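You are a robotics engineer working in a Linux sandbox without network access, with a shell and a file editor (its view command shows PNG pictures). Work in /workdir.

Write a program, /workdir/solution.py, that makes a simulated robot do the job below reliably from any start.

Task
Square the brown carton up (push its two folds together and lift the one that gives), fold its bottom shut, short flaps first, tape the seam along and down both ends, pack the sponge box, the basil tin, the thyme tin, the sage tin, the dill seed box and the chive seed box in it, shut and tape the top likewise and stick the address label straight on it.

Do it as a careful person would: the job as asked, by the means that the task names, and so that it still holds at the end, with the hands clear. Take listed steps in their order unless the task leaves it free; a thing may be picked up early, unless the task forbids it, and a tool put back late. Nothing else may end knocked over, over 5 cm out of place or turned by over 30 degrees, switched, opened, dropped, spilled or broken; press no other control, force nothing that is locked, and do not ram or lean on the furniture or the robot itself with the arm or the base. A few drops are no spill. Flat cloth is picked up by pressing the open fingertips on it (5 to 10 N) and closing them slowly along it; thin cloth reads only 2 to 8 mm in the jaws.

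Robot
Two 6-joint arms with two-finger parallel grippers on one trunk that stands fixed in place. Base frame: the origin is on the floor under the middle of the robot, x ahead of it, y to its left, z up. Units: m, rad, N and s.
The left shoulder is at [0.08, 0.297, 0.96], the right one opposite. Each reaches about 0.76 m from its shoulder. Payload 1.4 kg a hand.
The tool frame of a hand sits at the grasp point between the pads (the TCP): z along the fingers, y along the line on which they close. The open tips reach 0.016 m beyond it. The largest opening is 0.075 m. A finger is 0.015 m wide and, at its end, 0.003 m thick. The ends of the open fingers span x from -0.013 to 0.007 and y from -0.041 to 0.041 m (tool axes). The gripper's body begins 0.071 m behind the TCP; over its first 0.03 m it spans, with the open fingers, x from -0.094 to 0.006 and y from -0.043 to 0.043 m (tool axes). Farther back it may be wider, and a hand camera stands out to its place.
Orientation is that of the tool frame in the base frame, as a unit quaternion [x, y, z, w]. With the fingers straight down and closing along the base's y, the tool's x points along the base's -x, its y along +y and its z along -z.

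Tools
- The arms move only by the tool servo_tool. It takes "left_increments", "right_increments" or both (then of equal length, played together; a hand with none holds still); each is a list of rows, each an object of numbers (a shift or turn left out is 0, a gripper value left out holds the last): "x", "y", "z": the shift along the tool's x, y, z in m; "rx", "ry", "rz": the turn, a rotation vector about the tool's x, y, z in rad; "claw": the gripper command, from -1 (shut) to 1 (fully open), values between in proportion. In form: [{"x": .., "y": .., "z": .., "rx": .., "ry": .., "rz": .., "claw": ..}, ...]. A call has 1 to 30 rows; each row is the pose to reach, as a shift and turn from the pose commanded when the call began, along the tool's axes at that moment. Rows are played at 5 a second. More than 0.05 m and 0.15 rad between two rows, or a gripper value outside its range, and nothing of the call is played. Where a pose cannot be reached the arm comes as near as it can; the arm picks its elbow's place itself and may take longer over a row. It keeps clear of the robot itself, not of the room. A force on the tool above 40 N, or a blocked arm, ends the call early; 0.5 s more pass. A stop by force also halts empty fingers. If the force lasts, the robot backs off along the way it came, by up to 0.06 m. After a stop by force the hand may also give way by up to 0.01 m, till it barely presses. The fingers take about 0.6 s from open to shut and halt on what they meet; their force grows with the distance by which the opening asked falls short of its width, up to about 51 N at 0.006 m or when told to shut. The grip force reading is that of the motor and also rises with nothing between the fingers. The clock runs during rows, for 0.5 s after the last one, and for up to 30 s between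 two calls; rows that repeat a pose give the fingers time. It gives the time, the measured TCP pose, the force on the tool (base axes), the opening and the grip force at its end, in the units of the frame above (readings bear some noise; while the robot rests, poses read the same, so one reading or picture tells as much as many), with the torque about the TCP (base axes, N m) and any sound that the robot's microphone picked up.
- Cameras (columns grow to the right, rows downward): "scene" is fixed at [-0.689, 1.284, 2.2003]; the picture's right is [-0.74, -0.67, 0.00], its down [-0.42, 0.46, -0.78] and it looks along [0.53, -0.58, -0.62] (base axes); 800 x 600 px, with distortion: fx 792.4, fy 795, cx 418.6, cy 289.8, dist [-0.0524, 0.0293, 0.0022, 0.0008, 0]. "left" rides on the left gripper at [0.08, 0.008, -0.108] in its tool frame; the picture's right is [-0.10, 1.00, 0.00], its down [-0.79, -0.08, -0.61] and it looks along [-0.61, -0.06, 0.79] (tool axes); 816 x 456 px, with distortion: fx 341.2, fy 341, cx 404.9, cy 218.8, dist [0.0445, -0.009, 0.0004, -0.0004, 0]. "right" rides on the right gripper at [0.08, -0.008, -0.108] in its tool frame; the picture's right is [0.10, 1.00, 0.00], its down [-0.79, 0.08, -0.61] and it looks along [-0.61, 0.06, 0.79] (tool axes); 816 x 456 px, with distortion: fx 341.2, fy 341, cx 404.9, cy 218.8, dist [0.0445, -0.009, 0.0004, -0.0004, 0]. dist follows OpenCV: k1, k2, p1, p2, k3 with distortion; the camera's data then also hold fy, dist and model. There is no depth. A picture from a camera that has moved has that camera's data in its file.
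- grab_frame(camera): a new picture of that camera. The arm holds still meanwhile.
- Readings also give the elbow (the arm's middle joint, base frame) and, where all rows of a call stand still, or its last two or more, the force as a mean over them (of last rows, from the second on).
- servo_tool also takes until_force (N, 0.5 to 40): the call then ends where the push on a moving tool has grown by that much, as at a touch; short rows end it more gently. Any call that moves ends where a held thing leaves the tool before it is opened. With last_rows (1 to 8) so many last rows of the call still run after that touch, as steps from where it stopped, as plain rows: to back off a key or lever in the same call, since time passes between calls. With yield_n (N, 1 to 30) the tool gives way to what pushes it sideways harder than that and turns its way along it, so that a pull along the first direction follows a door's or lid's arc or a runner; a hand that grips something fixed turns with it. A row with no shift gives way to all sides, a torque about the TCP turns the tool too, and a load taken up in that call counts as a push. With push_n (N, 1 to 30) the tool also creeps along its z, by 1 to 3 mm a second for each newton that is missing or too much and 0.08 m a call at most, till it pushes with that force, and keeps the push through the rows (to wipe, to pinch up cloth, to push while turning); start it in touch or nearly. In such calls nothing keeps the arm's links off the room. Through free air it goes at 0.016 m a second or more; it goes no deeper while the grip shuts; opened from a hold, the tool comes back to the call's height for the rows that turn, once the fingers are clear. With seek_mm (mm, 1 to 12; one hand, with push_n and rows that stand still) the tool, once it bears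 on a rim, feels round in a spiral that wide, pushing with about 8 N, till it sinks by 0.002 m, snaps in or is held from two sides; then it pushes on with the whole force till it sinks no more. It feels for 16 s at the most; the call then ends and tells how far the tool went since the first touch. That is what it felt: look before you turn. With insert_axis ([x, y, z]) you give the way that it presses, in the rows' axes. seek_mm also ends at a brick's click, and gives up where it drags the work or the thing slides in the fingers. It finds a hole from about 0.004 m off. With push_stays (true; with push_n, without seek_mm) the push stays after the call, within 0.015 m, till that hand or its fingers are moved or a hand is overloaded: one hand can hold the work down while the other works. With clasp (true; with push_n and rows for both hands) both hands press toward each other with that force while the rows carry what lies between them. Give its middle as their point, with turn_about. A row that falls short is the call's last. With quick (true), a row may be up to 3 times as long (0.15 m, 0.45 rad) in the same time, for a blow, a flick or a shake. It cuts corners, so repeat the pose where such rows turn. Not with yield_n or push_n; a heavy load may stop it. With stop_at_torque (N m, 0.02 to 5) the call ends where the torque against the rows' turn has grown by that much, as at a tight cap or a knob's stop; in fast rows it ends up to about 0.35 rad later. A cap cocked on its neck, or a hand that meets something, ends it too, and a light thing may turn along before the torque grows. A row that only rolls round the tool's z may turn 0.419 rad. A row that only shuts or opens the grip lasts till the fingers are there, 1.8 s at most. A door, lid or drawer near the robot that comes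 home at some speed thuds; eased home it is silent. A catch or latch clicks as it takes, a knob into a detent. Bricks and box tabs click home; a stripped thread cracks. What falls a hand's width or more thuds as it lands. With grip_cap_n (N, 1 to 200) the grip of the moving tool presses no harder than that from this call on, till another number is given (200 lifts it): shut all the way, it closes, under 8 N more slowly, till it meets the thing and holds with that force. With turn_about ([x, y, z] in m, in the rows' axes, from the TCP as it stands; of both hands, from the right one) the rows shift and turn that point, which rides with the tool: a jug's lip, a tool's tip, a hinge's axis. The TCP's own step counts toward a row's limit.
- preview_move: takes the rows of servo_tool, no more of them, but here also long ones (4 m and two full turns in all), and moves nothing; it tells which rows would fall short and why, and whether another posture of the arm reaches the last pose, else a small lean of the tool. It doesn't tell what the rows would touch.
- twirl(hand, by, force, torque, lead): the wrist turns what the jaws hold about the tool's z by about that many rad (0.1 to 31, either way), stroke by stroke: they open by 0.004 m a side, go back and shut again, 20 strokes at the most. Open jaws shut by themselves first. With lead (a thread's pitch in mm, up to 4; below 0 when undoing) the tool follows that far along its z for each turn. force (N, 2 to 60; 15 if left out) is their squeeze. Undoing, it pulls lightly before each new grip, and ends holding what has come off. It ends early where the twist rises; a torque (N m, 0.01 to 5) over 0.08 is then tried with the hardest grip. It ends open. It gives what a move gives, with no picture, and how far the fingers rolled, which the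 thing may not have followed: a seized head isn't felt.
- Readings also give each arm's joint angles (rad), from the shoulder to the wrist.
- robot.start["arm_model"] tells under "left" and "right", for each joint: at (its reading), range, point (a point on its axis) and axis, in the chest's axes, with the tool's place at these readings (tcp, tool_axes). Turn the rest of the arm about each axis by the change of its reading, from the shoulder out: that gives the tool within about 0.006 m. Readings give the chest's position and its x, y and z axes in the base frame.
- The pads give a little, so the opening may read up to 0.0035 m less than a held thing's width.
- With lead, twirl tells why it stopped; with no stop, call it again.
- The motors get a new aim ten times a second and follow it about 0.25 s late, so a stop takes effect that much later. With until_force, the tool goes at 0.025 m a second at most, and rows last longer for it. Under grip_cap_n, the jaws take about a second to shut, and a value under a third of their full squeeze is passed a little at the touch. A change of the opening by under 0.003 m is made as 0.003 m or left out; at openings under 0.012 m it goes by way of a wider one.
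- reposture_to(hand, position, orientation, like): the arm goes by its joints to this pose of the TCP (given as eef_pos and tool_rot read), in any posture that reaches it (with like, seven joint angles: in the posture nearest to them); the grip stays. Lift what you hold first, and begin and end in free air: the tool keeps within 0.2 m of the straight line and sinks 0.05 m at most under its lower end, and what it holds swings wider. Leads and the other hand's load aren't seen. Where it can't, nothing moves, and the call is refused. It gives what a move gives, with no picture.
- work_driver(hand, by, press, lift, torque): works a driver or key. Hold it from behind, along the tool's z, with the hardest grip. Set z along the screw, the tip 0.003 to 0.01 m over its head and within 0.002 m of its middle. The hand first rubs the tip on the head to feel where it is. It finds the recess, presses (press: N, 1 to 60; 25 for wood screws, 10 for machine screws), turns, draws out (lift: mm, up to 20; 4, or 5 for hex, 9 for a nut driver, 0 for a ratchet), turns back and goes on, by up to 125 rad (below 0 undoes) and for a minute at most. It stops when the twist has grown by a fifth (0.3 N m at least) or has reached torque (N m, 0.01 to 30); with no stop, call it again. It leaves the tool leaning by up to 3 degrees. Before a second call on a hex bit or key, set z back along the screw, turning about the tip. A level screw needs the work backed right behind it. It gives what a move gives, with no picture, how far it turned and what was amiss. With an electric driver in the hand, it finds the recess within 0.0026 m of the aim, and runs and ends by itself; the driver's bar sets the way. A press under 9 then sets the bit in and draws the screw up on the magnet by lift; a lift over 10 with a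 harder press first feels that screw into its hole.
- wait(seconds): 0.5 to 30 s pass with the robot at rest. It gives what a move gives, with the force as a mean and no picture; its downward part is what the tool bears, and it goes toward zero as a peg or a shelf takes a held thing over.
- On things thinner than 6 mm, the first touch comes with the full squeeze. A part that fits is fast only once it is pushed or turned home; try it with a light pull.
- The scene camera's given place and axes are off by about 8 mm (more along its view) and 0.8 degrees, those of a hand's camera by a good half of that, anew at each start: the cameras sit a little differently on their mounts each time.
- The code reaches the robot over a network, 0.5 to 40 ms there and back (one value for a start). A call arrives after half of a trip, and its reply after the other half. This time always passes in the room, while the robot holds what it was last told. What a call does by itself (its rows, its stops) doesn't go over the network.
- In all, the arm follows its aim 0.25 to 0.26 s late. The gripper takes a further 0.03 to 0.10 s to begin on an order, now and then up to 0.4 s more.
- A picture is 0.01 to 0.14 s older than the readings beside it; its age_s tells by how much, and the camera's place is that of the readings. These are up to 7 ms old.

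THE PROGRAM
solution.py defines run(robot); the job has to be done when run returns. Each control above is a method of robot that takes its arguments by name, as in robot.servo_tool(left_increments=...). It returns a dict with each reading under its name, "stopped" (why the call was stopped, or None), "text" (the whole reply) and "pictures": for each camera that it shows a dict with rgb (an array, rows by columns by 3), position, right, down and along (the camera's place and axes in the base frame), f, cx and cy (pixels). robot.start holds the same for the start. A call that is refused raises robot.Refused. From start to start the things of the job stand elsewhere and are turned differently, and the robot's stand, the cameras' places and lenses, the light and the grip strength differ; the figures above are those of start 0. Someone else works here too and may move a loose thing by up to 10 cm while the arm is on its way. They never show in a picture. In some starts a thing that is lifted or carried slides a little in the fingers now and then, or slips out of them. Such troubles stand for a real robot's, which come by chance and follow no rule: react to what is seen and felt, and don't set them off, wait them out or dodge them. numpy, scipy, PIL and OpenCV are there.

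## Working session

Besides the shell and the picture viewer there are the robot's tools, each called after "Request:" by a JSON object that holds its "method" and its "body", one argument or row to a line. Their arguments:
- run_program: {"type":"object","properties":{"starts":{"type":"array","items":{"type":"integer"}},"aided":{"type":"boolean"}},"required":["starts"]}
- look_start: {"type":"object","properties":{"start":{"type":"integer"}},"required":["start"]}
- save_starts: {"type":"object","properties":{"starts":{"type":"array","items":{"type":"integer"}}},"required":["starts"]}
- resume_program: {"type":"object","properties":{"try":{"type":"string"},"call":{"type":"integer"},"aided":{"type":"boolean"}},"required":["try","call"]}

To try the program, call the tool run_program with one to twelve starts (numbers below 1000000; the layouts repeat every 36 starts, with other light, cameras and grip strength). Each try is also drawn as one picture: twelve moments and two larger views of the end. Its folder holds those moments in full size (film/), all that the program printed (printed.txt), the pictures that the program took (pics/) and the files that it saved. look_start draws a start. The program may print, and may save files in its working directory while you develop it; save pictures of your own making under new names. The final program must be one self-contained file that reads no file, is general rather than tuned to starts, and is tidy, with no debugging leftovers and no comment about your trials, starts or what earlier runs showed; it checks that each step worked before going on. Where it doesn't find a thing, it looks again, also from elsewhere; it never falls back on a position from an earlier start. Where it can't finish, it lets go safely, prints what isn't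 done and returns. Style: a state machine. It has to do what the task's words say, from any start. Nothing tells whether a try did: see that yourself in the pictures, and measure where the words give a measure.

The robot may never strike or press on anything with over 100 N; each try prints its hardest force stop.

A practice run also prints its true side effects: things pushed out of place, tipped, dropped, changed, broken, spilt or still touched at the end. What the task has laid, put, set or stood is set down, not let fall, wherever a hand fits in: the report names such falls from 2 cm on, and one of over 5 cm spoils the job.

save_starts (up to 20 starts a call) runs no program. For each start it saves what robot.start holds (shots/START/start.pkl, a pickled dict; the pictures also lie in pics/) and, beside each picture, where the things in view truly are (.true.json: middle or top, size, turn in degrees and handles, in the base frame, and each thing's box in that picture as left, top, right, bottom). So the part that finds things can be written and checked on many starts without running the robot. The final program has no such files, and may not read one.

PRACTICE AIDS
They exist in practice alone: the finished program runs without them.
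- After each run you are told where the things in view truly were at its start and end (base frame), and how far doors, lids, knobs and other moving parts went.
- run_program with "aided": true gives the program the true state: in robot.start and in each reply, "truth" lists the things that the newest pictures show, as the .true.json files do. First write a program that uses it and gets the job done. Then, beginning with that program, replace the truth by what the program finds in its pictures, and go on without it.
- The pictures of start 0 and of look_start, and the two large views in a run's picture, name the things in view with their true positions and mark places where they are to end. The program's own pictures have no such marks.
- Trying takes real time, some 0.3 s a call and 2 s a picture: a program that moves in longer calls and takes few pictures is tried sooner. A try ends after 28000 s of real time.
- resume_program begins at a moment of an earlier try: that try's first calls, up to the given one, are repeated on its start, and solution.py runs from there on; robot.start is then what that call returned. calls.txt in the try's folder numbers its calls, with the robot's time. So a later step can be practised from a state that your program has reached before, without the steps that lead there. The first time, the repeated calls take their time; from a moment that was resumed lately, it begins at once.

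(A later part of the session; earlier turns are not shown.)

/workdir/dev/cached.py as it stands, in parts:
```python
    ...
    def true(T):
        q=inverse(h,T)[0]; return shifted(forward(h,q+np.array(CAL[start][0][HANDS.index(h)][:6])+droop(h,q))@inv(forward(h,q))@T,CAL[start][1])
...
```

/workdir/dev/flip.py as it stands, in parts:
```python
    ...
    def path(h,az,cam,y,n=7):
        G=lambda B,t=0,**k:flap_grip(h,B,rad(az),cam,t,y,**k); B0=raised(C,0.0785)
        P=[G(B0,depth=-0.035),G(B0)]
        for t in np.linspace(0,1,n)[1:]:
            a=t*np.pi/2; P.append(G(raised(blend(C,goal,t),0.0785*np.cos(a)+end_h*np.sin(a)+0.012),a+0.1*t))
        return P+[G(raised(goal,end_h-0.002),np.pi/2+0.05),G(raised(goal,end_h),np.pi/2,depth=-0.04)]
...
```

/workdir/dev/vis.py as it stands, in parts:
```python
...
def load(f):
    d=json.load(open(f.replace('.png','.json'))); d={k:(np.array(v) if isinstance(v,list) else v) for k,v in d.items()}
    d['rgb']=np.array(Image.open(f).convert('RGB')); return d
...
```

```bash
cd /workdir; for f in sq e6 flip1 e10 fold e12 e13 gun2 e14 tape e15 e16 flip; do echo "#### $f"; cat dev/$f.py; done
```

```text
#### sq
RL=Ry(-0.15)@DOWN
def square0(g):
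    C=carton_frame(g)
    def fold(y,z,F,t,h): return loaded(h,tip(C,(-0.01,y,z),Rx(t)@RL),C[:3,:3]@V(*F))
    R=lambda y,z,f=0,t=0.5:fold(y,z,(0,f,0),t,'right')
    L=lambda y,z,f=0,t=0.5:fold(y,z,(0,-f,0),-t,'left')
    g.go(left=L(0.14,0.1),right=R(-0.275,0.1,0,0),joint=True,claw=-1)
    g.go(left=L(0.14,0.003),right=R(-0.275,0.004,0,0),v=0.08)
    g.go(right=R(-0.245,0.004,1,0),v=0.03); g.go(right=R(-0.255,0.004,0,0.4),v=0.03)
    C=carton_frame(g)
    zl,zr=0.002,0.007
    g.go(left=L(0.117,zl),right=R(-0.267,zr),v=0.03,dwell=1)
    g.go(left=L(0.112,zl,4),right=R(-0.262,zr,4),v=0.03,dwell=1)
    g.go(left=L(0.112,zl,12),right=R(-0.262,zr+0.008,12),v=0.03,dwell=2)
    def arc(a,f):
        a=rad(a); s=0; c=V(0,-0.11-0.152*np.cos(a),0.002+0.152*np.sin(a)); d=unit(V(0,0.112,0.002)-c)
        return fold(0.112+s,zl,-d*f,-0.5,'left'),fold(c[1]+s,c[2],d*f,0.5+0.1*a,'right')
    P=[arc(a,f) for a,f in ((9,17),(15,18),(25,17),(35,14),(45,10),(55,7),(65,5),(75,3))]
    g.go(left=[p[0] for p in P],right=[p[1] for p in P],v=0.04,dwell=2)
    g.mem['C']=C; state(g); mark(g,'75')
#### e6
def run(robot):
    g=begin(robot); C=g.mem['C']
    def fold(y,z,F,t,h): return loaded(h,tip(C,(-0.01,y,z),Rx(t)@RL),C[:3,:3]@V(*F))
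    def arc(a,F,dy=0):
        a=rad(a); c=V(0,-0.11-0.152*np.cos(a),0.002+0.152*np.sin(a))
        return fold(c[1]+dy,c[2],(0,*F),0.63,'right')
    def rep(tag):
        c=g.truth['brown carton']; print(tag,[t['now'] for t in g.r['truth'] if t['name'].endswith('wall')][:1],g.force('right'),(apply(inv(C)@g.at('right'),(0,0,0.016))*1e3).round(1),c['centre'],c['yaw'],c['tilt'])
    s=-0.12
    g.go(left=fold(0.112+s,0.003,(0,-3,0),-0.5,'left'),right=arc(75,(3,-1),s),v=0.05); rep('shift')
    g.go(right=arc(88,(3,-3),s),v=0.04); rep(88)
    g.go(right=arc(88,(3,-10),s),v=0.04); rep(88)
    g.go(left=[fold(0.15+s,0.03,(0,0,0),-0.5,'left'),fold(0.26,0.2,(0,0,0),-0.5,'left')],v=0.1); rep('left off')
    for a,F in ((100,(2,-9)),(112,(1,-7)),(125,(0,-5)),(140,(0,-4)),(150,(0,-3))):
        g.go(right=arc(a,F,s),v=0.05); rep(a)
    g.pic('scene'); g.pic('right')
    for a in (135,120,105,90,75):
        g.go(right=shifted(arc(a,(0,0),s),V(0,-0.003,0.005)),v=0.06); rep(a)
    g.go(right=shifted(g.cmd['right'],V(0,-0.08,0.05))); g.pic('scene'); state(g); mark(g,'over')
#### flip1
HALF=V(0.0785,0.1135,0.0535); FLAP=0.075
def panels(B,up=(0,0,0,0),down=True,skip=()):
    """thin boxes; flap order: near(-X), far(+X), left, right; angle>0 folds inward"""
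    out={}
    for name,a,turn,d,w in zip(('near','far','left','right'),up,(np.pi,0,np.pi/2,-np.pi/2),(0.0768,0.0768,0.1118,0.1118),(0.1135,0.1135,0.0785,0.0785)):
        W=B@pose(R=Rz(turn))@pose((d,0,0))
        out[name+' wall']=(W@pose((0,0,-0.0375*down)),V(0.002,w,0.05+0.0375*down))
        out[name+' flap']=(W@pose((0,0,0.05),Ry(-a))@pose((0,0,0.0375)),V(0.002,w-0.003,0.0375))
    return {k:v for k,v in out.items() if k not in skip}
def cage(h,B,az,cam,y,tilt=0.0,drop=0.0,depth=0.014):
    """B: box frame whose +Z is the flap end; the +X flap is taken. tilt: tool leans out of the flap's plane"""
    s=SIDE[h]; z=V(0,-s*np.sin(az),-np.cos(az)); x=V(0,-s*np.cos(az),np.sin(az))*cam
    return B@pose((0.0768,s*y,0.125),Ry(tilt))@pose((drop,0,-depth),axes(z,x))
def rise(C,goal,a,low=0.125,lift=0.0):
    """box frame when turned by a from lying at C to standing at goal"""
    t=np.clip(a/(np.pi/2),0,1)
    return raised(blend(C,goal,t),0.0785*np.cos(a)+low*np.sin(a)+lift)@pose(R=Ry(a-np.pi/2))
def rise_path(h,C,goal,az,cam,y,p0,low=0.125,w=0.04):
    out=[]
    B=rise(C,goal,0,low)
    out+=[(B,cage(h,B,az,cam,y,p0,0.0,-0.035),w),(B,cage(h,B,az,cam,y,p0,0.0),w)]
    for a in np.linspace(0,p0,3): B=rise(C,goal,a,low); out.append((B,cage(h,B,az,cam,y,p0-a,w/2),w))
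    out.append((B,cage(h,B,az,cam,y),0.0))
    for a in np.linspace(p0,np.pi/2,6)[1:]: B=rise(C,goal,a,low,0.025 if a<1.5 else 0.015); out.append((B,cage(h,B,az,cam,y),0.0))
    out.append((B,cage(h,B,az,cam,y,depth=-0.025),w))
    return out
#### e10
def stand_up(g,C,goal,low=0.125):
    h=LEFT; path=rise_path(h,C,goal,rad(30),-1,0.04,rad(30),low); P=[T for B,T,w in path]
    g.travel(RIGHT,pose((0.33,-0.25,0.98),DOWN))
    g.travel(h,P[0],0.04); g.move({h:P[1]},speed=0.05,dwell=1); g.show('at',[h]); state(g)
    g.move({h:P[2:5]},speed=0.06); state(g)
    g.move({h:P[5]},speed=0.03,claw={h:-1},dwell=3); g.show('grip',[h]); state(g)
    g.move({h:[raised(P[5],0.02)]+P[6:9]},speed=0.08); state(g); g.show('mid',[h]); g.move({h:P[9:11]},speed=0.08,dwell=1); state(g); g.show('turned',[h])
    g.move({h:raised(P[10],-0.018)},speed=0.03,dwell=1); state(g); g.show('down',[h])
    g.grip(h,0.04); state(g); g.move({h:raised(P[11],-0.012)}); state(g)
    g.obstacles['carton']=(raised(goal,0.125),V(0.08,0.115,0.125))
    g.travel(h,pose((0.33,0.3*SIDE[h],0.98),DOWN))
def run(robot):
    g=begin(robot); C=carton_frame(g); g.obstacles['carton']=(raised(C,0.08),V(0.125,0.12,0.08))
    stand_up(g,C,pose((0.41,0.0,TABLE),Rz(rad(10))))
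    g.pic('scene'); state(g); mark(g,'stood')
#### fold
def box_frame(g):
    l,r,c=(g.truth['brown carton'+n] for n in (' left wall',' right wall',''))
    return pose((V(*l['centre'])+r['centre'])/2,Rz(rad(c['yaw']+90)))
def short_tip(h,B,a,r=0.052,x=-0.032,lean=rad(25),pitch=rad(0),gap=0.0):
    s=SIDE[h]; n=V(0,s*np.cos(a),np.sin(a)); d=V(0,-s*np.sin(a),np.cos(a))
    p=V(x,s*0.1118,0.05)+d*r+n*(0.005+gap)
    return tip(B,p,Ry(pitch)@Rx(-s*lean)@DOWN)
def lean_for(a): return rad(np.interp(deg(a),[0,90,140,160],[30,15,0,-4]))
def long_tip(h,B,a,e,r=0.05,y=0.0,side=rad(35),gap=0.0):
    """e=+1 far flap, -1 near flap"""
    s=SIDE[h]; n=V(e*np.cos(a),0,np.sin(a)); d=V(-e*np.sin(a),0,np.cos(a))
    p=V(e*0.0768,y,0.05)+d*r+n*(0.002+gap)
    if e>0: return tip(B,p,Ry(-rad(np.interp(deg(a),[0,90],[0,10])))@Rx(-s*side)@DOWN,(0.007,-s*0.003,0.016))
    return tip(B,p,Ry(-rad(np.interp(deg(a),[0,90],[25,15])))@Rx(-s*side)@DOWN@Rz(s*np.pi/2),(0.007,-s*0.003,0.016))
def straddle(h,B,y,z=0.0,side=rad(30),F=0.0):
    s=SIDE[h]; T=tip(B,(0,y,0.057+z),Rx(-s*side)@DOWN@Rz(s*np.pi/2),(0.007,0,0.016))
    return pressing(h,T,-Z*F)
def fold_long(g,B,M=0.27,r=0.061):
    R=B[:3,:3]; side=rad(45); E={LEFT:1,RIGHT:-1}
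    def at(h,a,rr,F=0*X,gap=0): return pressing(h,long_tip(h,B,rad(a),E[h],r=rr,side=side,gap=gap),R@(F*(-E[h],1,1)))
    def push(a): return M/r*min(1,a/12)*V(np.cos(rad(a)),0,-np.sin(rad(a))-0.3)
    radius=lambda a:r-0.01*a/90
    for h in (RIGHT,LEFT):
        o=OTHER[h]; stop=0.035 if h==RIGHT else -0.015
        if h==RIGHT: g.travel(o,at(o,0,stop,gap=0.02),0); g.travel(h,at(h,0,r,gap=0.02),0)
        else: g.move({o:[at(o,0,0.03,gap=0.02),at(o,0,stop,gap=0.02)],h:[at(h,0,r,gap=0.015)]})
        for A in ((0,6,12,20),(30,45),(60,75,90)):
            g.move({h:[at(h,a,radius(a),push(a)) for a in A],o:[at(o,1.6*push(a)[0]*(stop>0),stop,push(a)*(1,0,0)) for a in A]},speed=0.04,dwell=1); state(g,A[-1]); g.show()
        g.move({h:at(h,90,radius(90),-8*Z),o:at(o,0,stop,gap=0.003)},speed=0.04,dwell=1); g.robot.wait(seconds=7); state(g,'held')
        g.move({h:[at(h,a,radius(a)) for a in (80,65,50,35,20)]},speed=0.06,dwell=1); state(g,'free')
#### e12
def run(robot):
    g=begin(robot); B=box_frame(g); print(B[:3,3],deg(yaw_of(B))); g.obstacles.pop('carton',None); g.obstacles.update(panels(B))
    def both(a,F=0,**k):
        return {h:pressing(h,short_tip(h,B,rad(a),lean=lean_for(rad(a)),r=np.interp(a,[90,170],[0.052,0.044]),**k),B[:3,:3]@V(0,-SIDE[h]*np.cos(rad(a)),-np.sin(rad(a)))*F) for h in HANDS}
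    def arc(a0,a1,F=0,**k): 
        P=[both(a,F,**k) for a in np.linspace(a0,a1,int(abs(a1-a0)/10)+2)]; g.move({h:[p[h] for p in P] for h in HANDS},speed=0.06,dwell=2); state(g,a1)
    for h,T in both(0,gap=0.025).items(): g.travel(h,T,0)
    arc(0,150,4); robot.wait(seconds=8)
    arc(150,60); mark(g,'short')
    B=box_frame(g); g.obstacles.update(panels(B,(0,0,1.2,1.2)))
    def both(a,F=0,**k): return {h:pressing(h,long_tip(h,B,rad(a),SIDE[h],side=rad(45),**k),B[:3,:3]@V(-SIDE[h]*np.cos(rad(a)),0,-np.sin(rad(a)))*F) for h in HANDS}
    g.move({h:raised(g.aim[h],0.03) for h in HANDS})
    for h,T in both(0,gap=0.02).items(): g.travel(h,T,0)
    arc(0,25,3); g.show(); arc(25,50,3); g.show()
    if g.truth['brown carton front bottom flap']['now']<20: return
    arc(50,92,4); g.show(); arc(92,25); arc(25,92,4); robot.wait(seconds=8); arc(92,25); g.pic('scene'); mark(g,'long')
    B=box_frame(g); g.obstacles.update(panels(B,(0.9,0.9,1.5,1.5)))
    g.move({h:raised(g.aim[h],0.02) for h in HANDS})
    g.travel(RIGHT,pose((0.33,-0.25,0.98),DOWN)); 
    g.travel(LEFT,straddle(LEFT,B,0.02,0.06),0.075); g.move({LEFT:straddle(LEFT,B,0.02,0.01)},speed=0.05); state(g); g.show('',[LEFT])
    g.move({LEFT:straddle(LEFT,B,0.02,0,F=8)},speed=0.05,dwell=2); state(g); g.show('',[LEFT]); g.pic('scene'); g.pic(LEFT); mark(g,'held')
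#### e13
def run(robot):
    g=begin(robot); B=box_frame(g); g.obstacles.update(panels(B,(0,0,1.5,1.5))); g.move({h:raised(g.aim[h],0.03) for h in HANDS})
    fold_long(g,B); B=box_frame(g); g.obstacles.update(panels(B,(0.9,0.9,1.5,1.5)))
    g.move({RIGHT:shifted(g.aim[RIGHT],V(-0.02,-0.02,0.02)),LEFT:raised(g.aim[LEFT],0.02)})
    g.travel(RIGHT,pose((0.33,-0.25,0.98),DOWN)); g.travel(LEFT,straddle(LEFT,B,0.02,0.07),0.075); g.pic('scene'); mark(g,'long')
    g.move({LEFT:straddle(LEFT,B,0.02,0.01)},speed=0.05); state(g); g.show('',[LEFT])
    g.move({LEFT:straddle(LEFT,B,0.02,0,F=10)},speed=0.05,dwell=2); state(g); g.show('',[LEFT]); g.pic('scene'); g.pic(LEFT); mark(g,'held')
    T=g.aim[LEFT]
    for d in (0.01,0.02,0.03,0.045,0.06,0): g.move({LEFT:shifted(T,-B[:3,1]*d)},speed=0.03,dwell=3); state(g,d); g.show('',[LEFT])
#### gun2
ROLLER=V(0.141,-0.050,0); GUN_MASS_AT=V(0.035,0,-0.005); GUN_WEIGHT=V(0,0,2.9)
def gun_grasp(gx,beta,rev):
    """tool in the gun's frame; beta>0: tool points toward the nose"""
    return pose((gx,-0.017,0.0),Ry(-beta)@DOWN@Rz(np.pi*rev))
def gun_at(S,u,z,lean):
    """S: seam frame (X travel, Z up, origin on the top's middle); roller centre at (u,0,z)"""
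    return S@pose((u,0,z),Ry(lean)@np.column_stack([-Z,-X,Y]))@pose(-ROLLER)
GUN_SHAPE=np.r_[balls(grid(np.linspace(-0.137,-0.02,6),[-0.017],[0]),0.017),
                balls([(0.04+0.03*np.cos(a),0.012+0.03*np.sin(a),0) for a in np.arange(0,6.2,0.785)],0.027),
                balls(grid((0.10,0.125),[-0.04],[0]),0.027)]
NAT=gun_grasp(-0.068,0.55,0); REV=gun_grasp(-0.045,0,1)
def carry(G,H,F=0*Z): 
    T=G@H; return pressing(RIGHT,T,GUN_WEIGHT,apply(inv(H),GUN_MASS_AT))@inv(T)@pressing(RIGHT,T,F,apply(inv(H),ROLLER))
def parking(g,home,front=0.23):
    best=[]; boxes=[b for n,b in g.obstacles.items() if n not in ('table','gun','handle','tape board')]
    for x,y,yaw in grid(np.arange(0.26,0.6,0.02),np.arange(-0.5,-0.1,0.02),rad(np.arange(-120,121,10))):
        G=pose((x,y,home[2,3]),Rz(yaw))
        if apply(G,(0.04,0.012,0))[0]<front+0.05 or min(inverse(RIGHT,G@H)[1] for H in (REV,NAT))<0.15: continue
        s=carried(G,GUN_SHAPE); best.append((min((box_distance(s[:,:3],*b)-s[:,3]).min() for b in boxes),x,y,yaw,G))
    best.sort(key=lambda b:-b[0]); out=[]
    for c,x,y,yaw,G in best[:60]:
        hc=min(g.clearance(RIGHT,inverse(RIGHT,G@H)[0],0.045,ignore=('table','gun','handle','tape board')) for H in (REV,NAT))
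        out.append((min(c,hc,0.03)-0.02*norm(G[:3,3]-home[:3,3]),c,hc,x,y,deg(yaw),G))
    out.sort(key=lambda b:-b[0]); print([np.round(o[:6],3) for o in out[:3]]); return out[0][-1]
def gun_truth(g):
    t=[x for x in g.reply.get('truth') or [] if x['name']=='green tape gun']
    if not t: g.pic('scene'); t=[x for x in g.fresh if x['name']=='green tape gun']
    return t[0] if t else None
def inhand(g,H,tag):
    t=gun_truth(g)
    if not t: print(tag,'not seen'); return
    G=g.at(RIGHT)@inv(H); print(tag,'centre',(apply(inv(G),t['centre'])*1e3).round(1),'handle',(apply(inv(G),t['handles'][0])*1e3).round(1),'tilt',t['tilt'],round(deg(np.arccos(G[2,2])),1),g.width(RIGHT))
def gun_obstacles(g,G):
    g.obstacles['gun']=(G@pose((0.065,0,0)),V(0.09,0.063,0.029)); g.obstacles['handle']=(G@pose((-0.087,-0.017,0)),V(0.065,0.013,0.018))
def take(g,G,H):
    T=G@H; g.travel(RIGHT,raised(T,0.07),0.05); g.move({RIGHT:T},speed=0.05,dwell=1); g.grip(RIGHT,0); inhand(g,H,'grip')
    g.obstacles.pop('gun',None); g.obstacles.pop('handle',None); g.loads[RIGHT]=carried(inv(H),GUN_SHAPE)
def put(g,G,H):
    g.move({RIGHT:carry(raised(G,0.002),H)},speed=0.05); g.move({RIGHT:G@H},speed=0.03,dwell=1); g.grip(RIGHT,0.05); g.move({RIGHT:raised(G@H,0.07)}); g.loads[RIGHT]=np.zeros((0,4)); gun_obstacles(g,G)
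#### e14
def run(robot):
    g=begin(robot); B=box_frame(g); home=pose((0.407,-0.313,0.778)); g.obstacles['carton']=(raised(B,-0.01),V(0.08,0.115,0.116))
    P=parking(g,home)
    take(g,home,NAT); g.move({RIGHT:carry(raised(home,0.09),NAT)},speed=0.08); inhand(g,NAT,'up')
    g.travel(RIGHT,carry(raised(P,0.06),NAT)); inhand(g,NAT,'over'); put(g,P,NAT); t=gun_truth(g); print(P[:3,3],deg(yaw_of(P)),t)
    g.pic('scene'); mark(g,'parked')
    take(g,P,REV); g.move({RIGHT:carry(raised(P,0.06),REV)},speed=0.08); inhand(g,REV,'up')
    S=pose((*B[:2,3],0.923),Rz(yaw_of(B)+np.pi/2))
    g.travel(RIGHT,carry(gun_at(S,-0.16,-0.02,0),REV),speed=0.15); inhand(g,REV,'ready'); g.show('',[RIGHT]); g.pic('scene'); g.pic(RIGHT); g.pic(LEFT); mark(g,'ready')
#### tape
def true_hold(g,H):
    """re-estimate tool-in-gun from the truth (slide along gx, gz, pivot about gy)"""
    t=gun_truth(g); T=g.at(RIGHT)
    def res(x):
        G=T@inv(H)@pose((x[0],0,x[1]),Ry(x[2])); return np.r_[G[:3,3]-t['centre'],apply(G,(-0.093,-0.017,0))-t['handles'][0],0.06*(np.arccos(G[2,2])-rad(t['tilt']))]
    s=least_squares(res,np.zeros(3)); x=s.x; print('  hold',(x*(1e3,1e3,57.3)).round(1),'res',(s.fun*1e3).round(1))
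    return inv(pose((x[0],0,x[1]),Ry(x[2])))@H
def seam(B,top=0.9235): return pose((*B[:2,3],top),Rz(yaw_of(B)+np.pi/2))
def roller(g,S,H): 
    G=inv(S)@g.at(RIGHT)@inv(H); return (apply(G,ROLLER)*1e3).round(1), round(deg(np.arctan2(-G[0,0],-G[2,0])),1), (S[:3,:3].T@g.force(RIGHT)).round(1)
def tstate(g,S,H,tag):
    t={x['name']:x for x in g.reply.get('truth') or []}; c=t.get('brown carton')
    print(tag,*roller(g,S,H),'box',(apply(inv(S),c['centre'])*1e3).round(),c['yaw'],c['tilt'] if c else '',[round(x['now']) for n,x in sorted(t.items()) if 'now' in x],[n for n in t if 'tape' in n and 'gun' not in n and 'board' not in n]) if c else print(tag,*roller(g,S,H))
def tidy(g): g.obstacles={k:v for k,v in g.obstacles.items() if k in ('table','stand','column','mast','poster','wall','feeder','gun','handle') or k.endswith(('tin','box','board'))}
def corner_hold(g,B,path,top=0.919,n=1500):
    rng=np.random.default_rng(0); other=np.concatenate([g.shape(RIGHT,inverse(RIGHT,T)[0],0.022) for T in path])
    g.obstacles['carton']=(pose((*B[:2,3],top-0.09),B[:3,:3]),V(0.0785,0.1135,0.087))
    def P(x): return pose((*B[:2,3],top),B[:3,:3])@pose((x[0],x[1],0),Rz(x[2])@Ry(x[3])@DOWN@Rz(x[4]))@pose(-FINGERTIP)
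    def score(x):
        q,m=inverse(LEFT,P(x))
        if m<0: return -1
        sp=g.shape(LEFT,q,0); far=norm(sp[:,:3]-apply(P(x),FINGERTIP),axis=1); hi=sp[far>0.04]
        D=cdist(sp[:,:3],other[:,:3])-sp[:,3:]-other[:,3]; D[far<0.06]+=0.02
        return min(m*0.2,g.clearance(LEFT,q,0,ignore=('carton',)),D.min(),(box_distance(hi[:,:3],*g.obstacles['carton'])-hi[:,3]).min()*3)
    lo,hi=V(0.055,0.0,-2,0,-3.1),V(0.066,0.095,2.5,1.3,3.1)
    xs=rng.uniform(lo,hi,(n,5)); sc=[score(x) for x in xs]; out=[]
    for i in np.argsort(sc)[::-1][:3]:
        x,s=xs[i],sc[i]
        for k in range(120):
            y=np.clip(x+rng.normal(0,0.04,5)*(hi-lo),lo,hi); t=score(y)
            if t>s: x,s=y,t
        out.append((s,x))
    s,x=max(out,key=lambda o:o[0]); print('  corner',round(s*1e3),(x*(1e3,1e3,57.3,57.3,57.3)).round()); return P(x)
#### e15
def run(robot):
    g=begin(robot); rng=np.random.default_rng(1); out=[]
    g.travel(LEFT,pose((0.25,0.45,0.98),DOWN)); g.pic('scene'); other=g.standing(LEFT)
    qs=[]
    while len(qs)<45:
        q=rng.uniform(LIMITS[:,0]+0.15,LIMITS[:,1]-0.15); T=forward(RIGHT,q); p=T[:3,3]
        if 0.25<p[0]<0.62 and -0.5<p[1]<0.2 and 0.8<p[2]<1.2 and q[2]>0.6 and T[2,2]<0.2 and g.clearance(RIGHT,q,other=other)>0.05: qs.append(q)
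    cur=inverse(RIGHT,g.aim[RIGHT])[0]
    while qs:
        cur=qs.pop(int(np.argmin([norm(q-cur) for q in qs])))
        try: g.travel(RIGHT,forward(RIGHT,cur),speed=0.2)
        except Trouble as e: print(e); continue
        g.play([{RIGHT:g.aim[RIGHT]}]*3); t=gun_truth(g)
        if t: out.append(({k:v for k,v in g.reply.items() if k.startswith('right')},t,g.told(RIGHT,g.aim[RIGHT])))
    pickle.dump(out,open('probe.pkl','wb')); print(len(out))
#### e16
def run(robot):
    g=begin(robot); tidy(g); B=box_frame(g); S=seam(B,0.919); H=g.mem['H']
    def gun(u,z,lean=0,F=(0,0,0)): return carry(gun_at(S,u,z,rad(lean)),H,S[:3,:3]@F)
    g.move({RIGHT:gun(-0.075,0.0115,0,F=(0,0,-4))},speed=0.02,dwell=1); tstate(g,S,H,'press')
    for l in (-20,-30,-40,-47,-54,-60):
        g.move({RIGHT:gun(-0.075,0.0115,l,F=(0,0,-4))},speed=0.05,turn=0.25,dwell=2); tstate(g,S,H,l)
        if l in (-47,-60): g.pic(LEFT)
    g.move({RIGHT:[gun(-0.075,0.03,-50),gun(-0.08,0.06,-20)]},speed=0.05,turn=0.3,dwell=2); tstate(g,S,H,'away'); g.pic('scene'); g.pic(LEFT)
#### flip
def clasp(h,C,phi,turn=0.0,gap=0.0,F=0.0,tau=rad(32),off=(0,0,0)):
    s=SIDE[h]; z=V(np.cos(tau),-s*np.sin(tau),0); x=V(-np.sin(tau),-s*np.cos(tau),0)
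    T=C@pose(R=Ry(turn))@pose(V(0,s*(0.1135+gap),0)+off,Ry(phi)@axes(z,x))@pose((-0.007,0,-0.016))
    return pressing(h,T,C[:3,:3]@V(0,-s*F,0.0),(0.007,0,0.016))
def flip(g,xy,yaw,z0,z1,xy1=None,phi=rad(27),off=(0,0,0),w=0.05,F=7):
    xy1=xy if xy1 is None else xy1
    at=lambda z,t=0,yw=yaw:pose((*(V(*xy)*(1-t)+V(*xy1)*t),TABLE+z),Rz(yw*(1-t)))
    both=lambda C,**k:{h:clasp(h,C,phi,off=off,**k) for h in HANDS}
    for P in (both(at(z0),gap=0.02),both(at(z1,1),turn=np.pi/2,gap=0.02)): print([(g.gap(h,P[h],w),round(g.margin(h,P[h]),2)) for h in HANDS])
    for h,T in both(at(z0+0.02),gap=0.03).items(): g.travel(h,T,w)
    g.move(both(at(z0),gap=0.015),speed=0.08)
    g.move(both(at(z0),F=F),speed=0.04,dwell=2); g.show('clasp'); state(g)
    g.move(both(at(z0+0.03),F=F),speed=0.05); g.show('lift'); state(g); g.pic('scene')
    P=[both(at(z,t),turn=t*np.pi/2,F=F) for z,t in ((0.15,0.2),(0.165,0.4),(0.165,0.6),(0.155,0.8),(z1+0.015,1))]
    g.move({h:[p[h] for p in P] for h in HANDS},speed=0.08,dwell=1); g.show('turned'); state(g); g.pic('scene')
    g.move(both(at(z1-0.002,1),turn=np.pi/2,F=F),speed=0.03,dwell=1); state(g)
    g.move(both(at(z1,1),turn=np.pi/2,gap=0.02),speed=0.05); state(g)
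def pinch(h,C,phi,turn=0.0,splay=0.0,zoff=-0.03,depth=0.012,shear=0.0):
    """C: box centre, bottom toward -X"""
    s=SIDE[h]
    return C@pose(R=Ry(turn))@pose((-0.05,s*0.11,s*shear),Rz(-s*splay))@pose((-0.075+depth,0,zoff),Ry(phi-np.pi/2)@DOWN)
def flap_grip(h,C,az,cam,turn=0.0,y=0.0,bend=0.0,depth=0.012):
    """C: box centre, near flap is on top toward -X"""
    s=SIDE[h]; z=V(np.cos(az),-s*np.sin(az),0); x=V(-np.sin(az),-s*np.cos(az),0)*cam
    return C@pose(R=Ry(turn))@pose((-0.05,0,0.0768),Ry(bend))@pose((-0.075+depth,s*y,0),axes(z,x))

def stand_up(g,C,goal,end_h=0.125):
    def path(h,az,cam,y,n=7):
        G=lambda B,t=0,**k:flap_grip(h,B,rad(az),cam,t,y,**k); B0=raised(C,0.0785)
        P=[G(B0,depth=-0.035),G(B0)]
        for t in np.linspace(0,1,n)[1:]:
            a=t*np.pi/2; P.append(G(raised(blend(C,goal,t),0.0785*np.cos(a)+end_h*np.sin(a)+0.012),a+0.1*t))
        return P+[G(raised(goal,end_h-0.002),np.pi/2+0.05),G(raised(goal,end_h),np.pi/2,depth=-0.04)]
    def cost(h,*k):
        c=0
        for T in path(h,*k,n=3)[1:-2]:
            P=g.true(h,reachable(h,g.told(h,T))); c=max(c,np.arccos(np.clip(P[:3,1]@T[:3,1],-1,1))+0.3*apart(P,T)[1]+20*max(0,0.015-g.clearance(h,inverse(h,P)[0],0.03,ignore=('carton',))))
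        return c
    t0=time.time(); c,h,*k=min((cost(h,az,cam,y),h,az,cam,y) for h in HANDS for az in (20,40,60) for cam in (1,-1) for y in (-0.05,0.0,0.05)); print(deg(c),h,k,time.time()-t0)
    P=path(h,*k); o=OTHER[h]
    g.travel(o,pose((0.33,0.3*SIDE[o],0.98),DOWN))
    g.travel(h,P[0],0.045); g.move({h:P[1]},speed=0.05,dwell=1); g.show('at',[h]); g.grip(h,0); g.show('grip',[h]); state(g)
    g.move({h:P[2:5]},speed=0.08); state(g); g.move({h:P[5:8]},speed=0.08,dwell=1); state(g); g.show('turned',[h]); g.pic('scene')
    g.move({h:P[8]},speed=0.03,dwell=1); state(g); g.show('down',[h])
    g.grip(h,0.04); state(g); g.move({h:P[9]}); state(g)
    g.obstacles['carton']=(raised(goal,0.125),V(0.08,0.115,0.125))
    g.travel(h,pose((0.33,0.3*SIDE[h],0.98),DOWN))
```

View /workdir/start0/pics/000_scene.png

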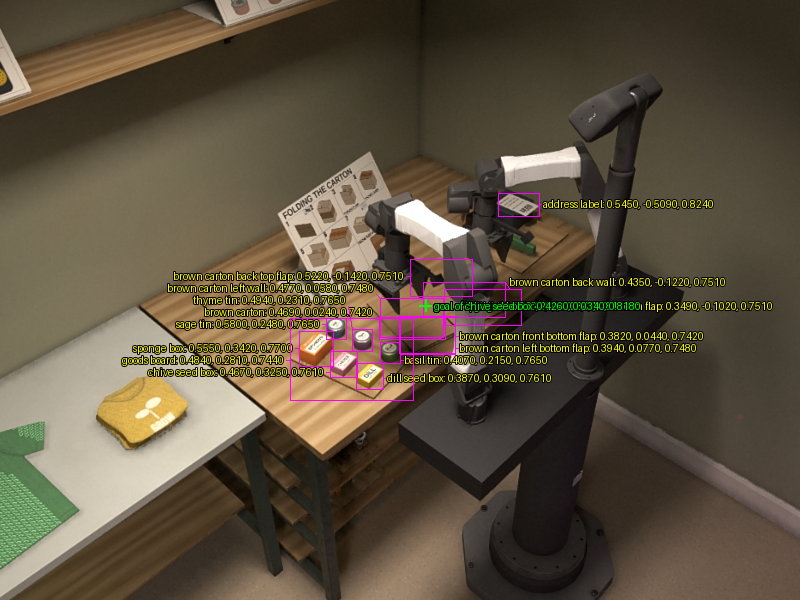

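```bash
cd /workdir; ls runs | tail -22; ls shots | head -30; ls shots/13 shots/13/pics; cat dev/sm.py dev/z.py dev/vis.py; python - <<'E'
import json
for t in json.load(open('shots/13/pics/000_scene.true.json')): print(t)
E
```

```text
036_start13
037_start13
038_start13
039_start13
040_start13
041_start13
042_start13
043_start13
044_start13
045_start13
046_start13
047_start13
048_start13
049_start13
050_start13
051_start13
052_start13
053_start13
054_start13
055_start13
056_start13
057_start13
0
1
10
11
12
13
14
15
16
17
18
19
2
3
4
5
6
7
8
9
shots/13:
pics
start.pkl

shots/13/pics:
000_left.json
000_left.png
000_left.true.json
000_right.json
000_right.png
000_right.true.json
000_scene.json
000_scene.png
000_scene.true.json
import sys; sys.path.insert(0,'/workdir/dev')
from vis import *
import glob,argparse
from PIL import ImageDraw
a=argparse.ArgumentParser(); a.add_argument('run'); a.add_argument('ks',nargs='*',type=int); a.add_argument('-c',type=int,default=2); a.add_argument('-s',type=float,default=1.0); a.add_argument('-g',type=float,default=0.7); a.add_argument('-crop',type=int,nargs=4)
a=a.parse_args()
a.run='' if a.run=='.' else a.run
run=sorted(glob.glob(f'/workdir/runs/{a.run}*'))[-1].split('/')[-1]
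ks=a.ks or sorted(int(f.split('shot')[-1][:-4]) for f in glob.glob(f'/workdir/runs/{run}/shot*.pkl'))
import os; os.path.exists('/tmp/m.png') and os.remove('/tmp/m.png')
ims=[]
for k in ks:
    p=shot(run,k); im=Image.fromarray((255*(p['rgb']/255.)**a.g).astype('uint8'))
    if p['cam']!='scene':
        if p['down'][2]>0: im=im.rotate(180)
    elif a.crop: im=im.crop(a.crop); im=im.resize((int(im.width*456/im.height),456),Image.BICUBIC)
    else: im=im.resize((608,456),Image.LANCZOS)
    im=im.resize((int(im.width*a.s),int(im.height*a.s)),Image.LANCZOS); ImageDraw.Draw(im).text((3,3),f"{k} {p['cam']} {p.get('tag','')}",fill=(255,255,0)); ims.append(im)
w=max(i.width for i in ims); h=max(i.height for i in ims); W=Image.new('RGB',(w*a.c,h*((len(ims)+a.c-1)//a.c)))
for i,im in enumerate(ims): W.paste(im,((i%a.c)*w,(i//a.c)*h))
W.save('/tmp/m.png')
"""zoom: python dev/z.py RUN scale k:x0,y0,x1,y1 ...   (pixels of the picture as sm.py shows it at -s 1)"""
import sys,glob; sys.path.insert(0,'/workdir/dev')
from vis import *
run=sorted(glob.glob(f'/workdir/runs/{sys.argv[1]}*'))[-1].split('/')[-1]; s=float(sys.argv[2]); ims=[]
for a in sys.argv[3:]:
    k,c=a.split(':'); p=shot(run,int(k)); im=Image.fromarray((255*(p['rgb']/255.)**0.7).astype('uint8'))
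    if p['cam']!='scene' and p['down'][2]>0: im=im.rotate(180)
    im=im.crop(tuple(map(int,c.split(',')))); ims.append(im.resize((int(im.width*s),int(im.height*s)),Image.BICUBIC))
W=Image.new('RGB',(sum(i.width for i in ims),max(i.height for i in ims))); x=0
for i in ims: W.paste(i,(x,0)); x+=i.width
W.save('/tmp/m.png')
import json,numpy as np,cv2
from PIL import Image
def load(f):
    d=json.load(open(f.replace('.png','.json'))); d={k:(np.array(v) if isinstance(v,list) else v) for k,v in d.items()}
    d['rgb']=np.array(Image.open(f).convert('RGB')); return d
def proj(p,P):
    R=np.array([p['right'],p['down'],p['along']]); c=(np.asarray(P)-p['position'])@R.T
    x,y=c[...,0]/c[...,2],c[...,1]/c[...,2]; k1,k2,p1,p2,k3=p['dist']; r=x*x+y*y; g=1+k1*r+k2*r*r+k3*r**3
    return np.stack([p['cx']+p['f']*(x*g+2*p1*x*y+p2*(r+2*x*x)),p['cy']+p['fy']*(y*g+p1*(r+2*y*y)+2*p2*x*y)],-1)
def ray(p,uv):
    K=np.array([[p['f'],0,p['cx']],[0,p['fy'],p['cy']],[0,0,1]])
    n=cv2.undistortPoints(np.array(uv,float).reshape(-1,1,2),K,p['dist']).reshape(-1,2)
    return np.c_[n,np.ones(len(n))]@np.array([p['right'],p['down'],p['along']])
def onz(p,uv,z):
    d=ray(p,uv); return p['position']+d*((z-p['position'][2])/d[:,2])[:,None]
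def ortho(p,c,z,half=(0.16,0.1),res=0.0004,yaw=0,grid=0.02,gam=0.6):
    a=np.arange(half[0],-half[0],-res); b=np.arange(half[1],-half[1],-res); A,B=np.meshgrid(a,b,indexing='ij')
    P=np.stack([c[0]+A*np.cos(yaw)-B*np.sin(yaw),c[1]+A*np.sin(yaw)+B*np.cos(yaw),A*0+z],-1)
    uv=proj(p,P).astype('f4'); im=cv2.remap(p['rgb'],uv[...,0],uv[...,1],cv2.INTER_CUBIC)
    im=((im/255.)**gam*255).astype('uint8').copy()
    if grid:
      for g in np.arange(-20,21)*grid:
        i=int(round((half[0]-g)/res)); j=int(round((half[1]-g)/res))
        if 0<=i<len(a): im[i,::3]=(0,255,255); cv2.putText(im,'%d'%round(g*1e3),(2,i),0,0.35,(255,255,255))
        if 0<=j<len(b): im[::3,j]=(0,255,255); cv2.putText(im,'%d'%round(g*1e3),(j,10),0,0.35,(255,255,255))
    return im
import pickle
def shot(run,k): return pickle.load(open(f'/workdir/runs/{run}/shot{k:02d}.pkl','rb'))
def plane(p,O,A,B,ra,rb,res=0.0005,grid=0.02,gam=0.5):
    """columns along A (ra), rows along B (rb)"""
    a=np.arange(*ra,res); b=np.arange(*rb,res); Bb,Aa=np.meshgrid(b,a,indexing='ij')
    uv=proj(p,O+Aa[...,None]*A+Bb[...,None]*B).astype('f4'); im=cv2.remap(p['rgb'],uv[...,0],uv[...,1],cv2.INTER_CUBIC)
    im=((im/255.)**gam*255).astype('uint8').copy()
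    for g in (np.arange(-30,31)*grid if grid else []):
        i=int(round((g-rb[0])/res)); j=int(round((g-ra[0])/res))
        if 0<=i<len(b): im[i,::4]=(0,255,255); cv2.putText(im,'%d'%round(g*1e3),(2,i),0,0.35,(255,255,0))
        if 0<=j<len(a): im[::4,j]=(0,255,255); cv2.putText(im,'%d'%round(g*1e3),(j,10),0,0.35,(255,255,0))
    return im
time_s
things
```

```bash
cd /workdir; cat > dev/lay.py <<'E'
import json,pickle,numpy as np
def layout(s):
    d={}
    for c in ('scene','left','right'):
        for t in json.load(open(f'/workdir/shots/{s}/pics/000_{c}.true.json'))['things']: d[t['name']]=t
    return d
if __name__=='__main__':
    for n,t in layout(13).items(): print({k:v for k,v in t.items() if k!='box'})
    print(pickle.load(open('/workdir/dev/posters.pkl','rb')).__class__)
E
python dev/lay.py | cut -c1-260; python - <<'E'
import pickle,numpy as np,sys
sys.path.insert(0,'/workdir/dev')
from lay import *
P=pickle.load(open('/workdir/dev/posters.pkl','rb')); print(list(P.items())[0] if isinstance(P,dict) else P[0])
for s in range(20):
    d=layout(s); f=lambda n:(np.round(d[n]['centre'][:2],2).tolist(),round(d[n]['yaw'])) if n in d else None
    print(s,f('brown carton'),f('green tape gun'),f('tape board'),f('goods board'))
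E
```

```text
{'name': 'brown carton', 'centre': [0.397, 0.074, 0.742], 'size': [0.22, 0.101, 0.004], 'yaw': -80.0, 'tilt': 0, 'foot_top_z': [0.74, 0.743]}
{'name': 'sponge box', 'centre': [0.458, 0.271, 0.77], 'size': [0.08, 0.052, 0.042], 'yaw': 175.0, 'tilt': 0, 'foot_top_z': [0.749, 0.791]}
{'name': 'brown carton inside', 'top': [0.353, 0.067, 0.818], 'size': [0.208, 0.138], 'yaw': -80.0}
{'name': 'basil tin', 'centre': [0.385, 0.453, 0.765], 'size': [0.05, 0.05, 0.032], 'yaw': 164.0, 'tilt': 0, 'foot_top_z': [0.749, 0.781]}
{'name': 'thyme tin', 'centre': [0.373, 0.366, 0.765], 'size': [0.05, 0.05, 0.032], 'yaw': 172.0, 'tilt': 0, 'foot_top_z': [0.749, 0.781]}
{'name': 'sage tin', 'centre': [0.361, 0.279, 0.765], 'size': [0.05, 0.05, 0.032], 'yaw': -180.0, 'tilt': 0, 'foot_top_z': [0.749, 0.781]}
{'name': 'dill seed box', 'centre': [0.482, 0.442, 0.761], 'size': [0.06, 0.042, 0.024], 'yaw': 169.0, 'tilt': 0, 'foot_top_z': [0.749, 0.773]}
{'name': 'chive seed box', 'centre': [0.471, 0.36, 0.761], 'size': [0.06, 0.042, 0.024], 'yaw': 172.0, 'tilt': 0, 'foot_top_z': [0.749, 0.773]}
{'name': 'address label', 'centre': [0.402, -0.449, 0.824], 'size': [0.076, 0.114, 0.0], 'yaw': -90.0, 'tilt': 0, 'foot_top_z': [0.823, 0.825]}
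{'name': 'brown carton front bottom flap', 'centre': [0.309, 0.059, 0.742], 'handles': [[0.274, 0.089, 0.742]], 'moves': 'turns', 'axis': [-0.17, 0.99, 0.0], 'pivot': [0.347, 0.066, 0.742], 'now': 0.0, 'shut_open': [90.0, 0.0]}
{'name': 'brown carton left bottom flap', 'centre': [0.307, 0.094, 0.748], 'handles': [[0.282, 0.066, 0.749]], 'moves': 'turns', 'axis': [0.17, -0.99, 0.03], 'pivot': [0.345, 0.101, 0.748], 'now': 0.0, 'shut_open': [90.0, 0.0]}
{'name': 'brown carton back bottom flap', 'centre': [0.334, -0.089, 0.751], 'handles': [[0.311, -0.129, 0.751]], 'moves': 'turns', 'axis': [0.17, -0.99, 0.0], 'pivot': [0.372, -0.082, 0.751], 'now': 0.0, 'shut_open': [90.0, 0.0]}
{'name': 'goods board', 'centre': [0.423, 0.359, 0.744], 'size': [0.19, 0.27, 0.009], 'yaw': 172.0, 'tilt': 0, 'foot_top_z': [0.74, 0.749]}
{'name': 'brown carton left wall', 'centre': [0.391, 0.109, 0.748], 'moves': 'turns', 'axis': [-0.99, -0.17, 0.0], 'pivot': [0.403, 0.035, 0.749], 'now': 2.0, 'shut_open': [90.0, 0.0]}
{'name': 'brown carton back wall', 'centre': [0.422, -0.074, 0.751], 'moves': 'turns', 'axis': [-0.99, -0.17, 0.0], 'pivot': [0.44, -0.182, 0.749], 'now': 178.0, 'shut_open': [90.0, 0.0]}
{'name': 'brown carton left top flap', 'centre': [0.474, 0.123, 0.748], 'handles': [[0.504, 0.128, 0.748]], 'moves': 'turns', 'axis': [-0.17, 0.99, -0.03], 'pivot': [0.437, 0.117, 0.748], 'now': 0.0, 'shut_open': [90.0, 0.0]}
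<class 'dict'>
(0, array([ 0.70914798, -0.0027712 ,  0.01296782]))
0 ([0.47, 0.02], -103) None None ([0.48, 0.28], -79)
1 ([0.42, 0.02], -104) None None None
2 ([0.41, 0.05], -95) None None ([0.4, 0.35], 97)
3 ([0.52, 0.05], -98) None None None
4 ([0.44, 0.11], -74) None None None
5 None None None None
6 ([0.43, 0.12], -88) None None ([0.49, 0.42], -164)
7 ([0.49, 0.1], -106) None None ([0.42, 0.4], -102)
8 ([0.42, 0.02], -106) None None ([0.46, 0.32], -99)
9 ([0.51, 0.01], -86) None None None
10 ([0.45, 0.05], -114) None None None
11 ([0.47, 0.06], -88) None None ([0.48, 0.36], -93)
12 ([0.44, 0.09], -70) None None ([0.52, 0.37], -88)
13 ([0.4, 0.07], -80) None None ([0.42, 0.36], 172)
14 ([0.48, 0.18], -94) None None None
15 ([0.48, -0.04], -76) None None None
16 ([0.44, 0.11], -71) None None None
17 None None None ([0.44, 0.35], 116)
18 ([0.37, -0.01], -89) None None None
19 ([0.44, -0.0], -94) None None ([0.43, 0.32], 96)
```

```bash
cd /workdir; python - <<'E'
import pickle,numpy as np,sys,glob
sys.path.insert(0,'/workdir/dev')
from lay import *
m=pickle.load(open('runs/049_start13/marks.pkl','rb'))
for x in m:
    print(x['tag'],{n:(t.get('centre'),t.get('size'),t.get('yaw')) for n,t in x['truth'].items() if any(k in n for k in('gun','tape','feed','label'))})
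P=pickle.load(open('/workdir/dev/posters.pkl','rb'))
for s in range(20):
    d=layout(s); f=lambda n:(np.round(d[n]['centre'][:2],2).tolist(),round(d[n]['yaw'])) if n in d else None
    print(s,f('brown carton'),f('address label'),np.round(P[s],2) if s in P else None)
E
ls runs/049_start13 runs/049_start13/film; cat runs/049_start13/printed.txt | head -20
```

```text
parked {'address label': ([0.402, -0.449, 0.824], [0.076, 0.114, 0.0], -90.0), 'green tape gun': ([0.595, -0.335, 0.775], [0.307, 0.125, 0.058], -70.0), 'tape board': ([0.407, -0.381, 0.744], [0.27, 0.33, 0.009], -90.0), 'label feeder': ([0.428, -0.449, 0.786], [0.12, 0.118, 0.075], -90.0)}
ready {'address label': ([0.402, -0.449, 0.824], [0.076, 0.114, 0.0], -90.0), 'green tape gun': ([0.496, -0.209, 1.056], [0.307, 0.125, 0.058], -177.0), 'tape board': ([0.407, -0.381, 0.744], [0.27, 0.33, 0.009], -90.0), 'label feeder': ([0.428, -0.449, 0.786], [0.12, 0.118, 0.075], -90.0)}
0 ([0.47, 0.02], -103) ([0.55, -0.51], -87) [ 0.71 -0.    0.01]
1 ([0.42, 0.02], -104) None [ 0.68 -0.1   0.01]
2 ([0.41, 0.05], -95) ([0.38, -0.45], -91) [ 0.63 -0.02 -0.06]
3 ([0.52, 0.05], -98) ([0.5, -0.46], -86) [ 0.76 -0.04  0.05]
4 ([0.44, 0.11], -74) ([0.49, -0.42], -78) [0.72 0.09 0.04]
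5 None ([0.56, -0.36], -85) [0.74 0.22 0.19]
6 ([0.43, 0.12], -88) ([0.46, -0.38], -87) [0.67 0.01 0.04]
7 ([0.49, 0.1], -106) ([0.5, -0.42], -91) [ 0.66  0.08 -0.21]
8 ([0.42, 0.02], -106) ([0.49, -0.5], -94) [ 0.7  -0.02  0.01]
9 ([0.51, 0.01], -86) ([0.58, -0.5], -97) [ 0.78 -0.02 -0.2 ]
10 ([0.45, 0.05], -114) ([0.51, -0.47], -89) [ 0.64  0.04 -0.08]
11 ([0.47, 0.06], -88) ([0.51, -0.43], -84) [0.77 0.11 0.33]
12 ([0.44, 0.09], -70) ([0.42, -0.47], -103) [0.62 0.   0.11]
13 ([0.4, 0.07], -80) ([0.4, -0.45], -90) [0.59 0.09 0.3 ]
14 ([0.48, 0.18], -94) ([0.49, -0.37], -83) [0.69 0.14 0.11]
15 ([0.48, -0.04], -76) ([0.49, -0.53], -90) [ 0.76 -0.12  0.13]
16 ([0.44, 0.11], -71) ([0.5, -0.41], -100) [0.72 0.09 0.12]
17 None ([0.45, -0.45], -84) [0.66 0.07 0.07]
18 ([0.37, -0.01], -89) ([0.41, -0.49], -81) [ 0.65 -0.08 -0.06]
19 ([0.44, -0.0], -94) ([0.39, -0.52], -99) [ 0.64 -0.02 -0.2 ]
runs/049_start13:
calls.txt
film
film.png
marks.pkl
pics
printed.txt
shot01.pkl
shot02.pkl
shot03.pkl
shot04.pkl
solution.py

runs/049_start13/film:
00_89s.png
01_98s.png
02_110s.png
03_119s.png
04_126s.png
05_138s.png
06_152s.png
07_161s.png
08_170s.png
09_172s.png
10_191s.png
11_191s.png
 resumed 048 long
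[array([  0.026,   0.05 ,   0.034,   0.58 ,  -0.36 , -70.   ]), array([ 0.022,  0.053,  0.025,  0.28 , -0.3  , 60.   ]), array([ 0.022,  0.033,  0.024,  0.28 , -0.28 , 60.   ])]
grip centre [ 1.1 -1.3  0.3] handle [-91.9 -20.2  -0.3] tilt 0 0.4 0.0219
up centre [-1.  -2.1 -0.8] handle [-94.1 -20.9  -0.7] tilt 0 0.1 0.0219
over centre [-14.9  18.5   1.5] handle [-107.7   -1.3    2.4] tilt 1 0.1 0.0219
[ 0.58  -0.36   0.778] -70.0 {'name': 'green tape gun', 'centre': [0.595, -0.335, 0.775], 'size': [0.307, 0.125, 0.058], 'yaw': -70.0, 'tilt': 8, 'foot_top_z': [0.731, 0.82], 'handles': [[0.547, -0.253, 0.782]]}
MARK parked 171.7
grip centre [-17.5  19.7  -0.7] handle [-110.7    0.3   -1.5] tilt 1 0.1 0.0219
up centre [-19.   18.6  -3.5] handle [-111.6   -1.8   -3.7] tilt 0 0.5 0.0219
ready centre [-17.4   3.  -15.1] handle [-111.4  -13.9  -14.7] tilt 89 88.8 0.0219
 right p=[ 0.479 -0.192  1.084] err=[ -2.  -1. -24.] rot=[-1.  5. -0.] F=[ 5.8  0.1 -2. ] w=0.0219
MARK ready 191.2
```

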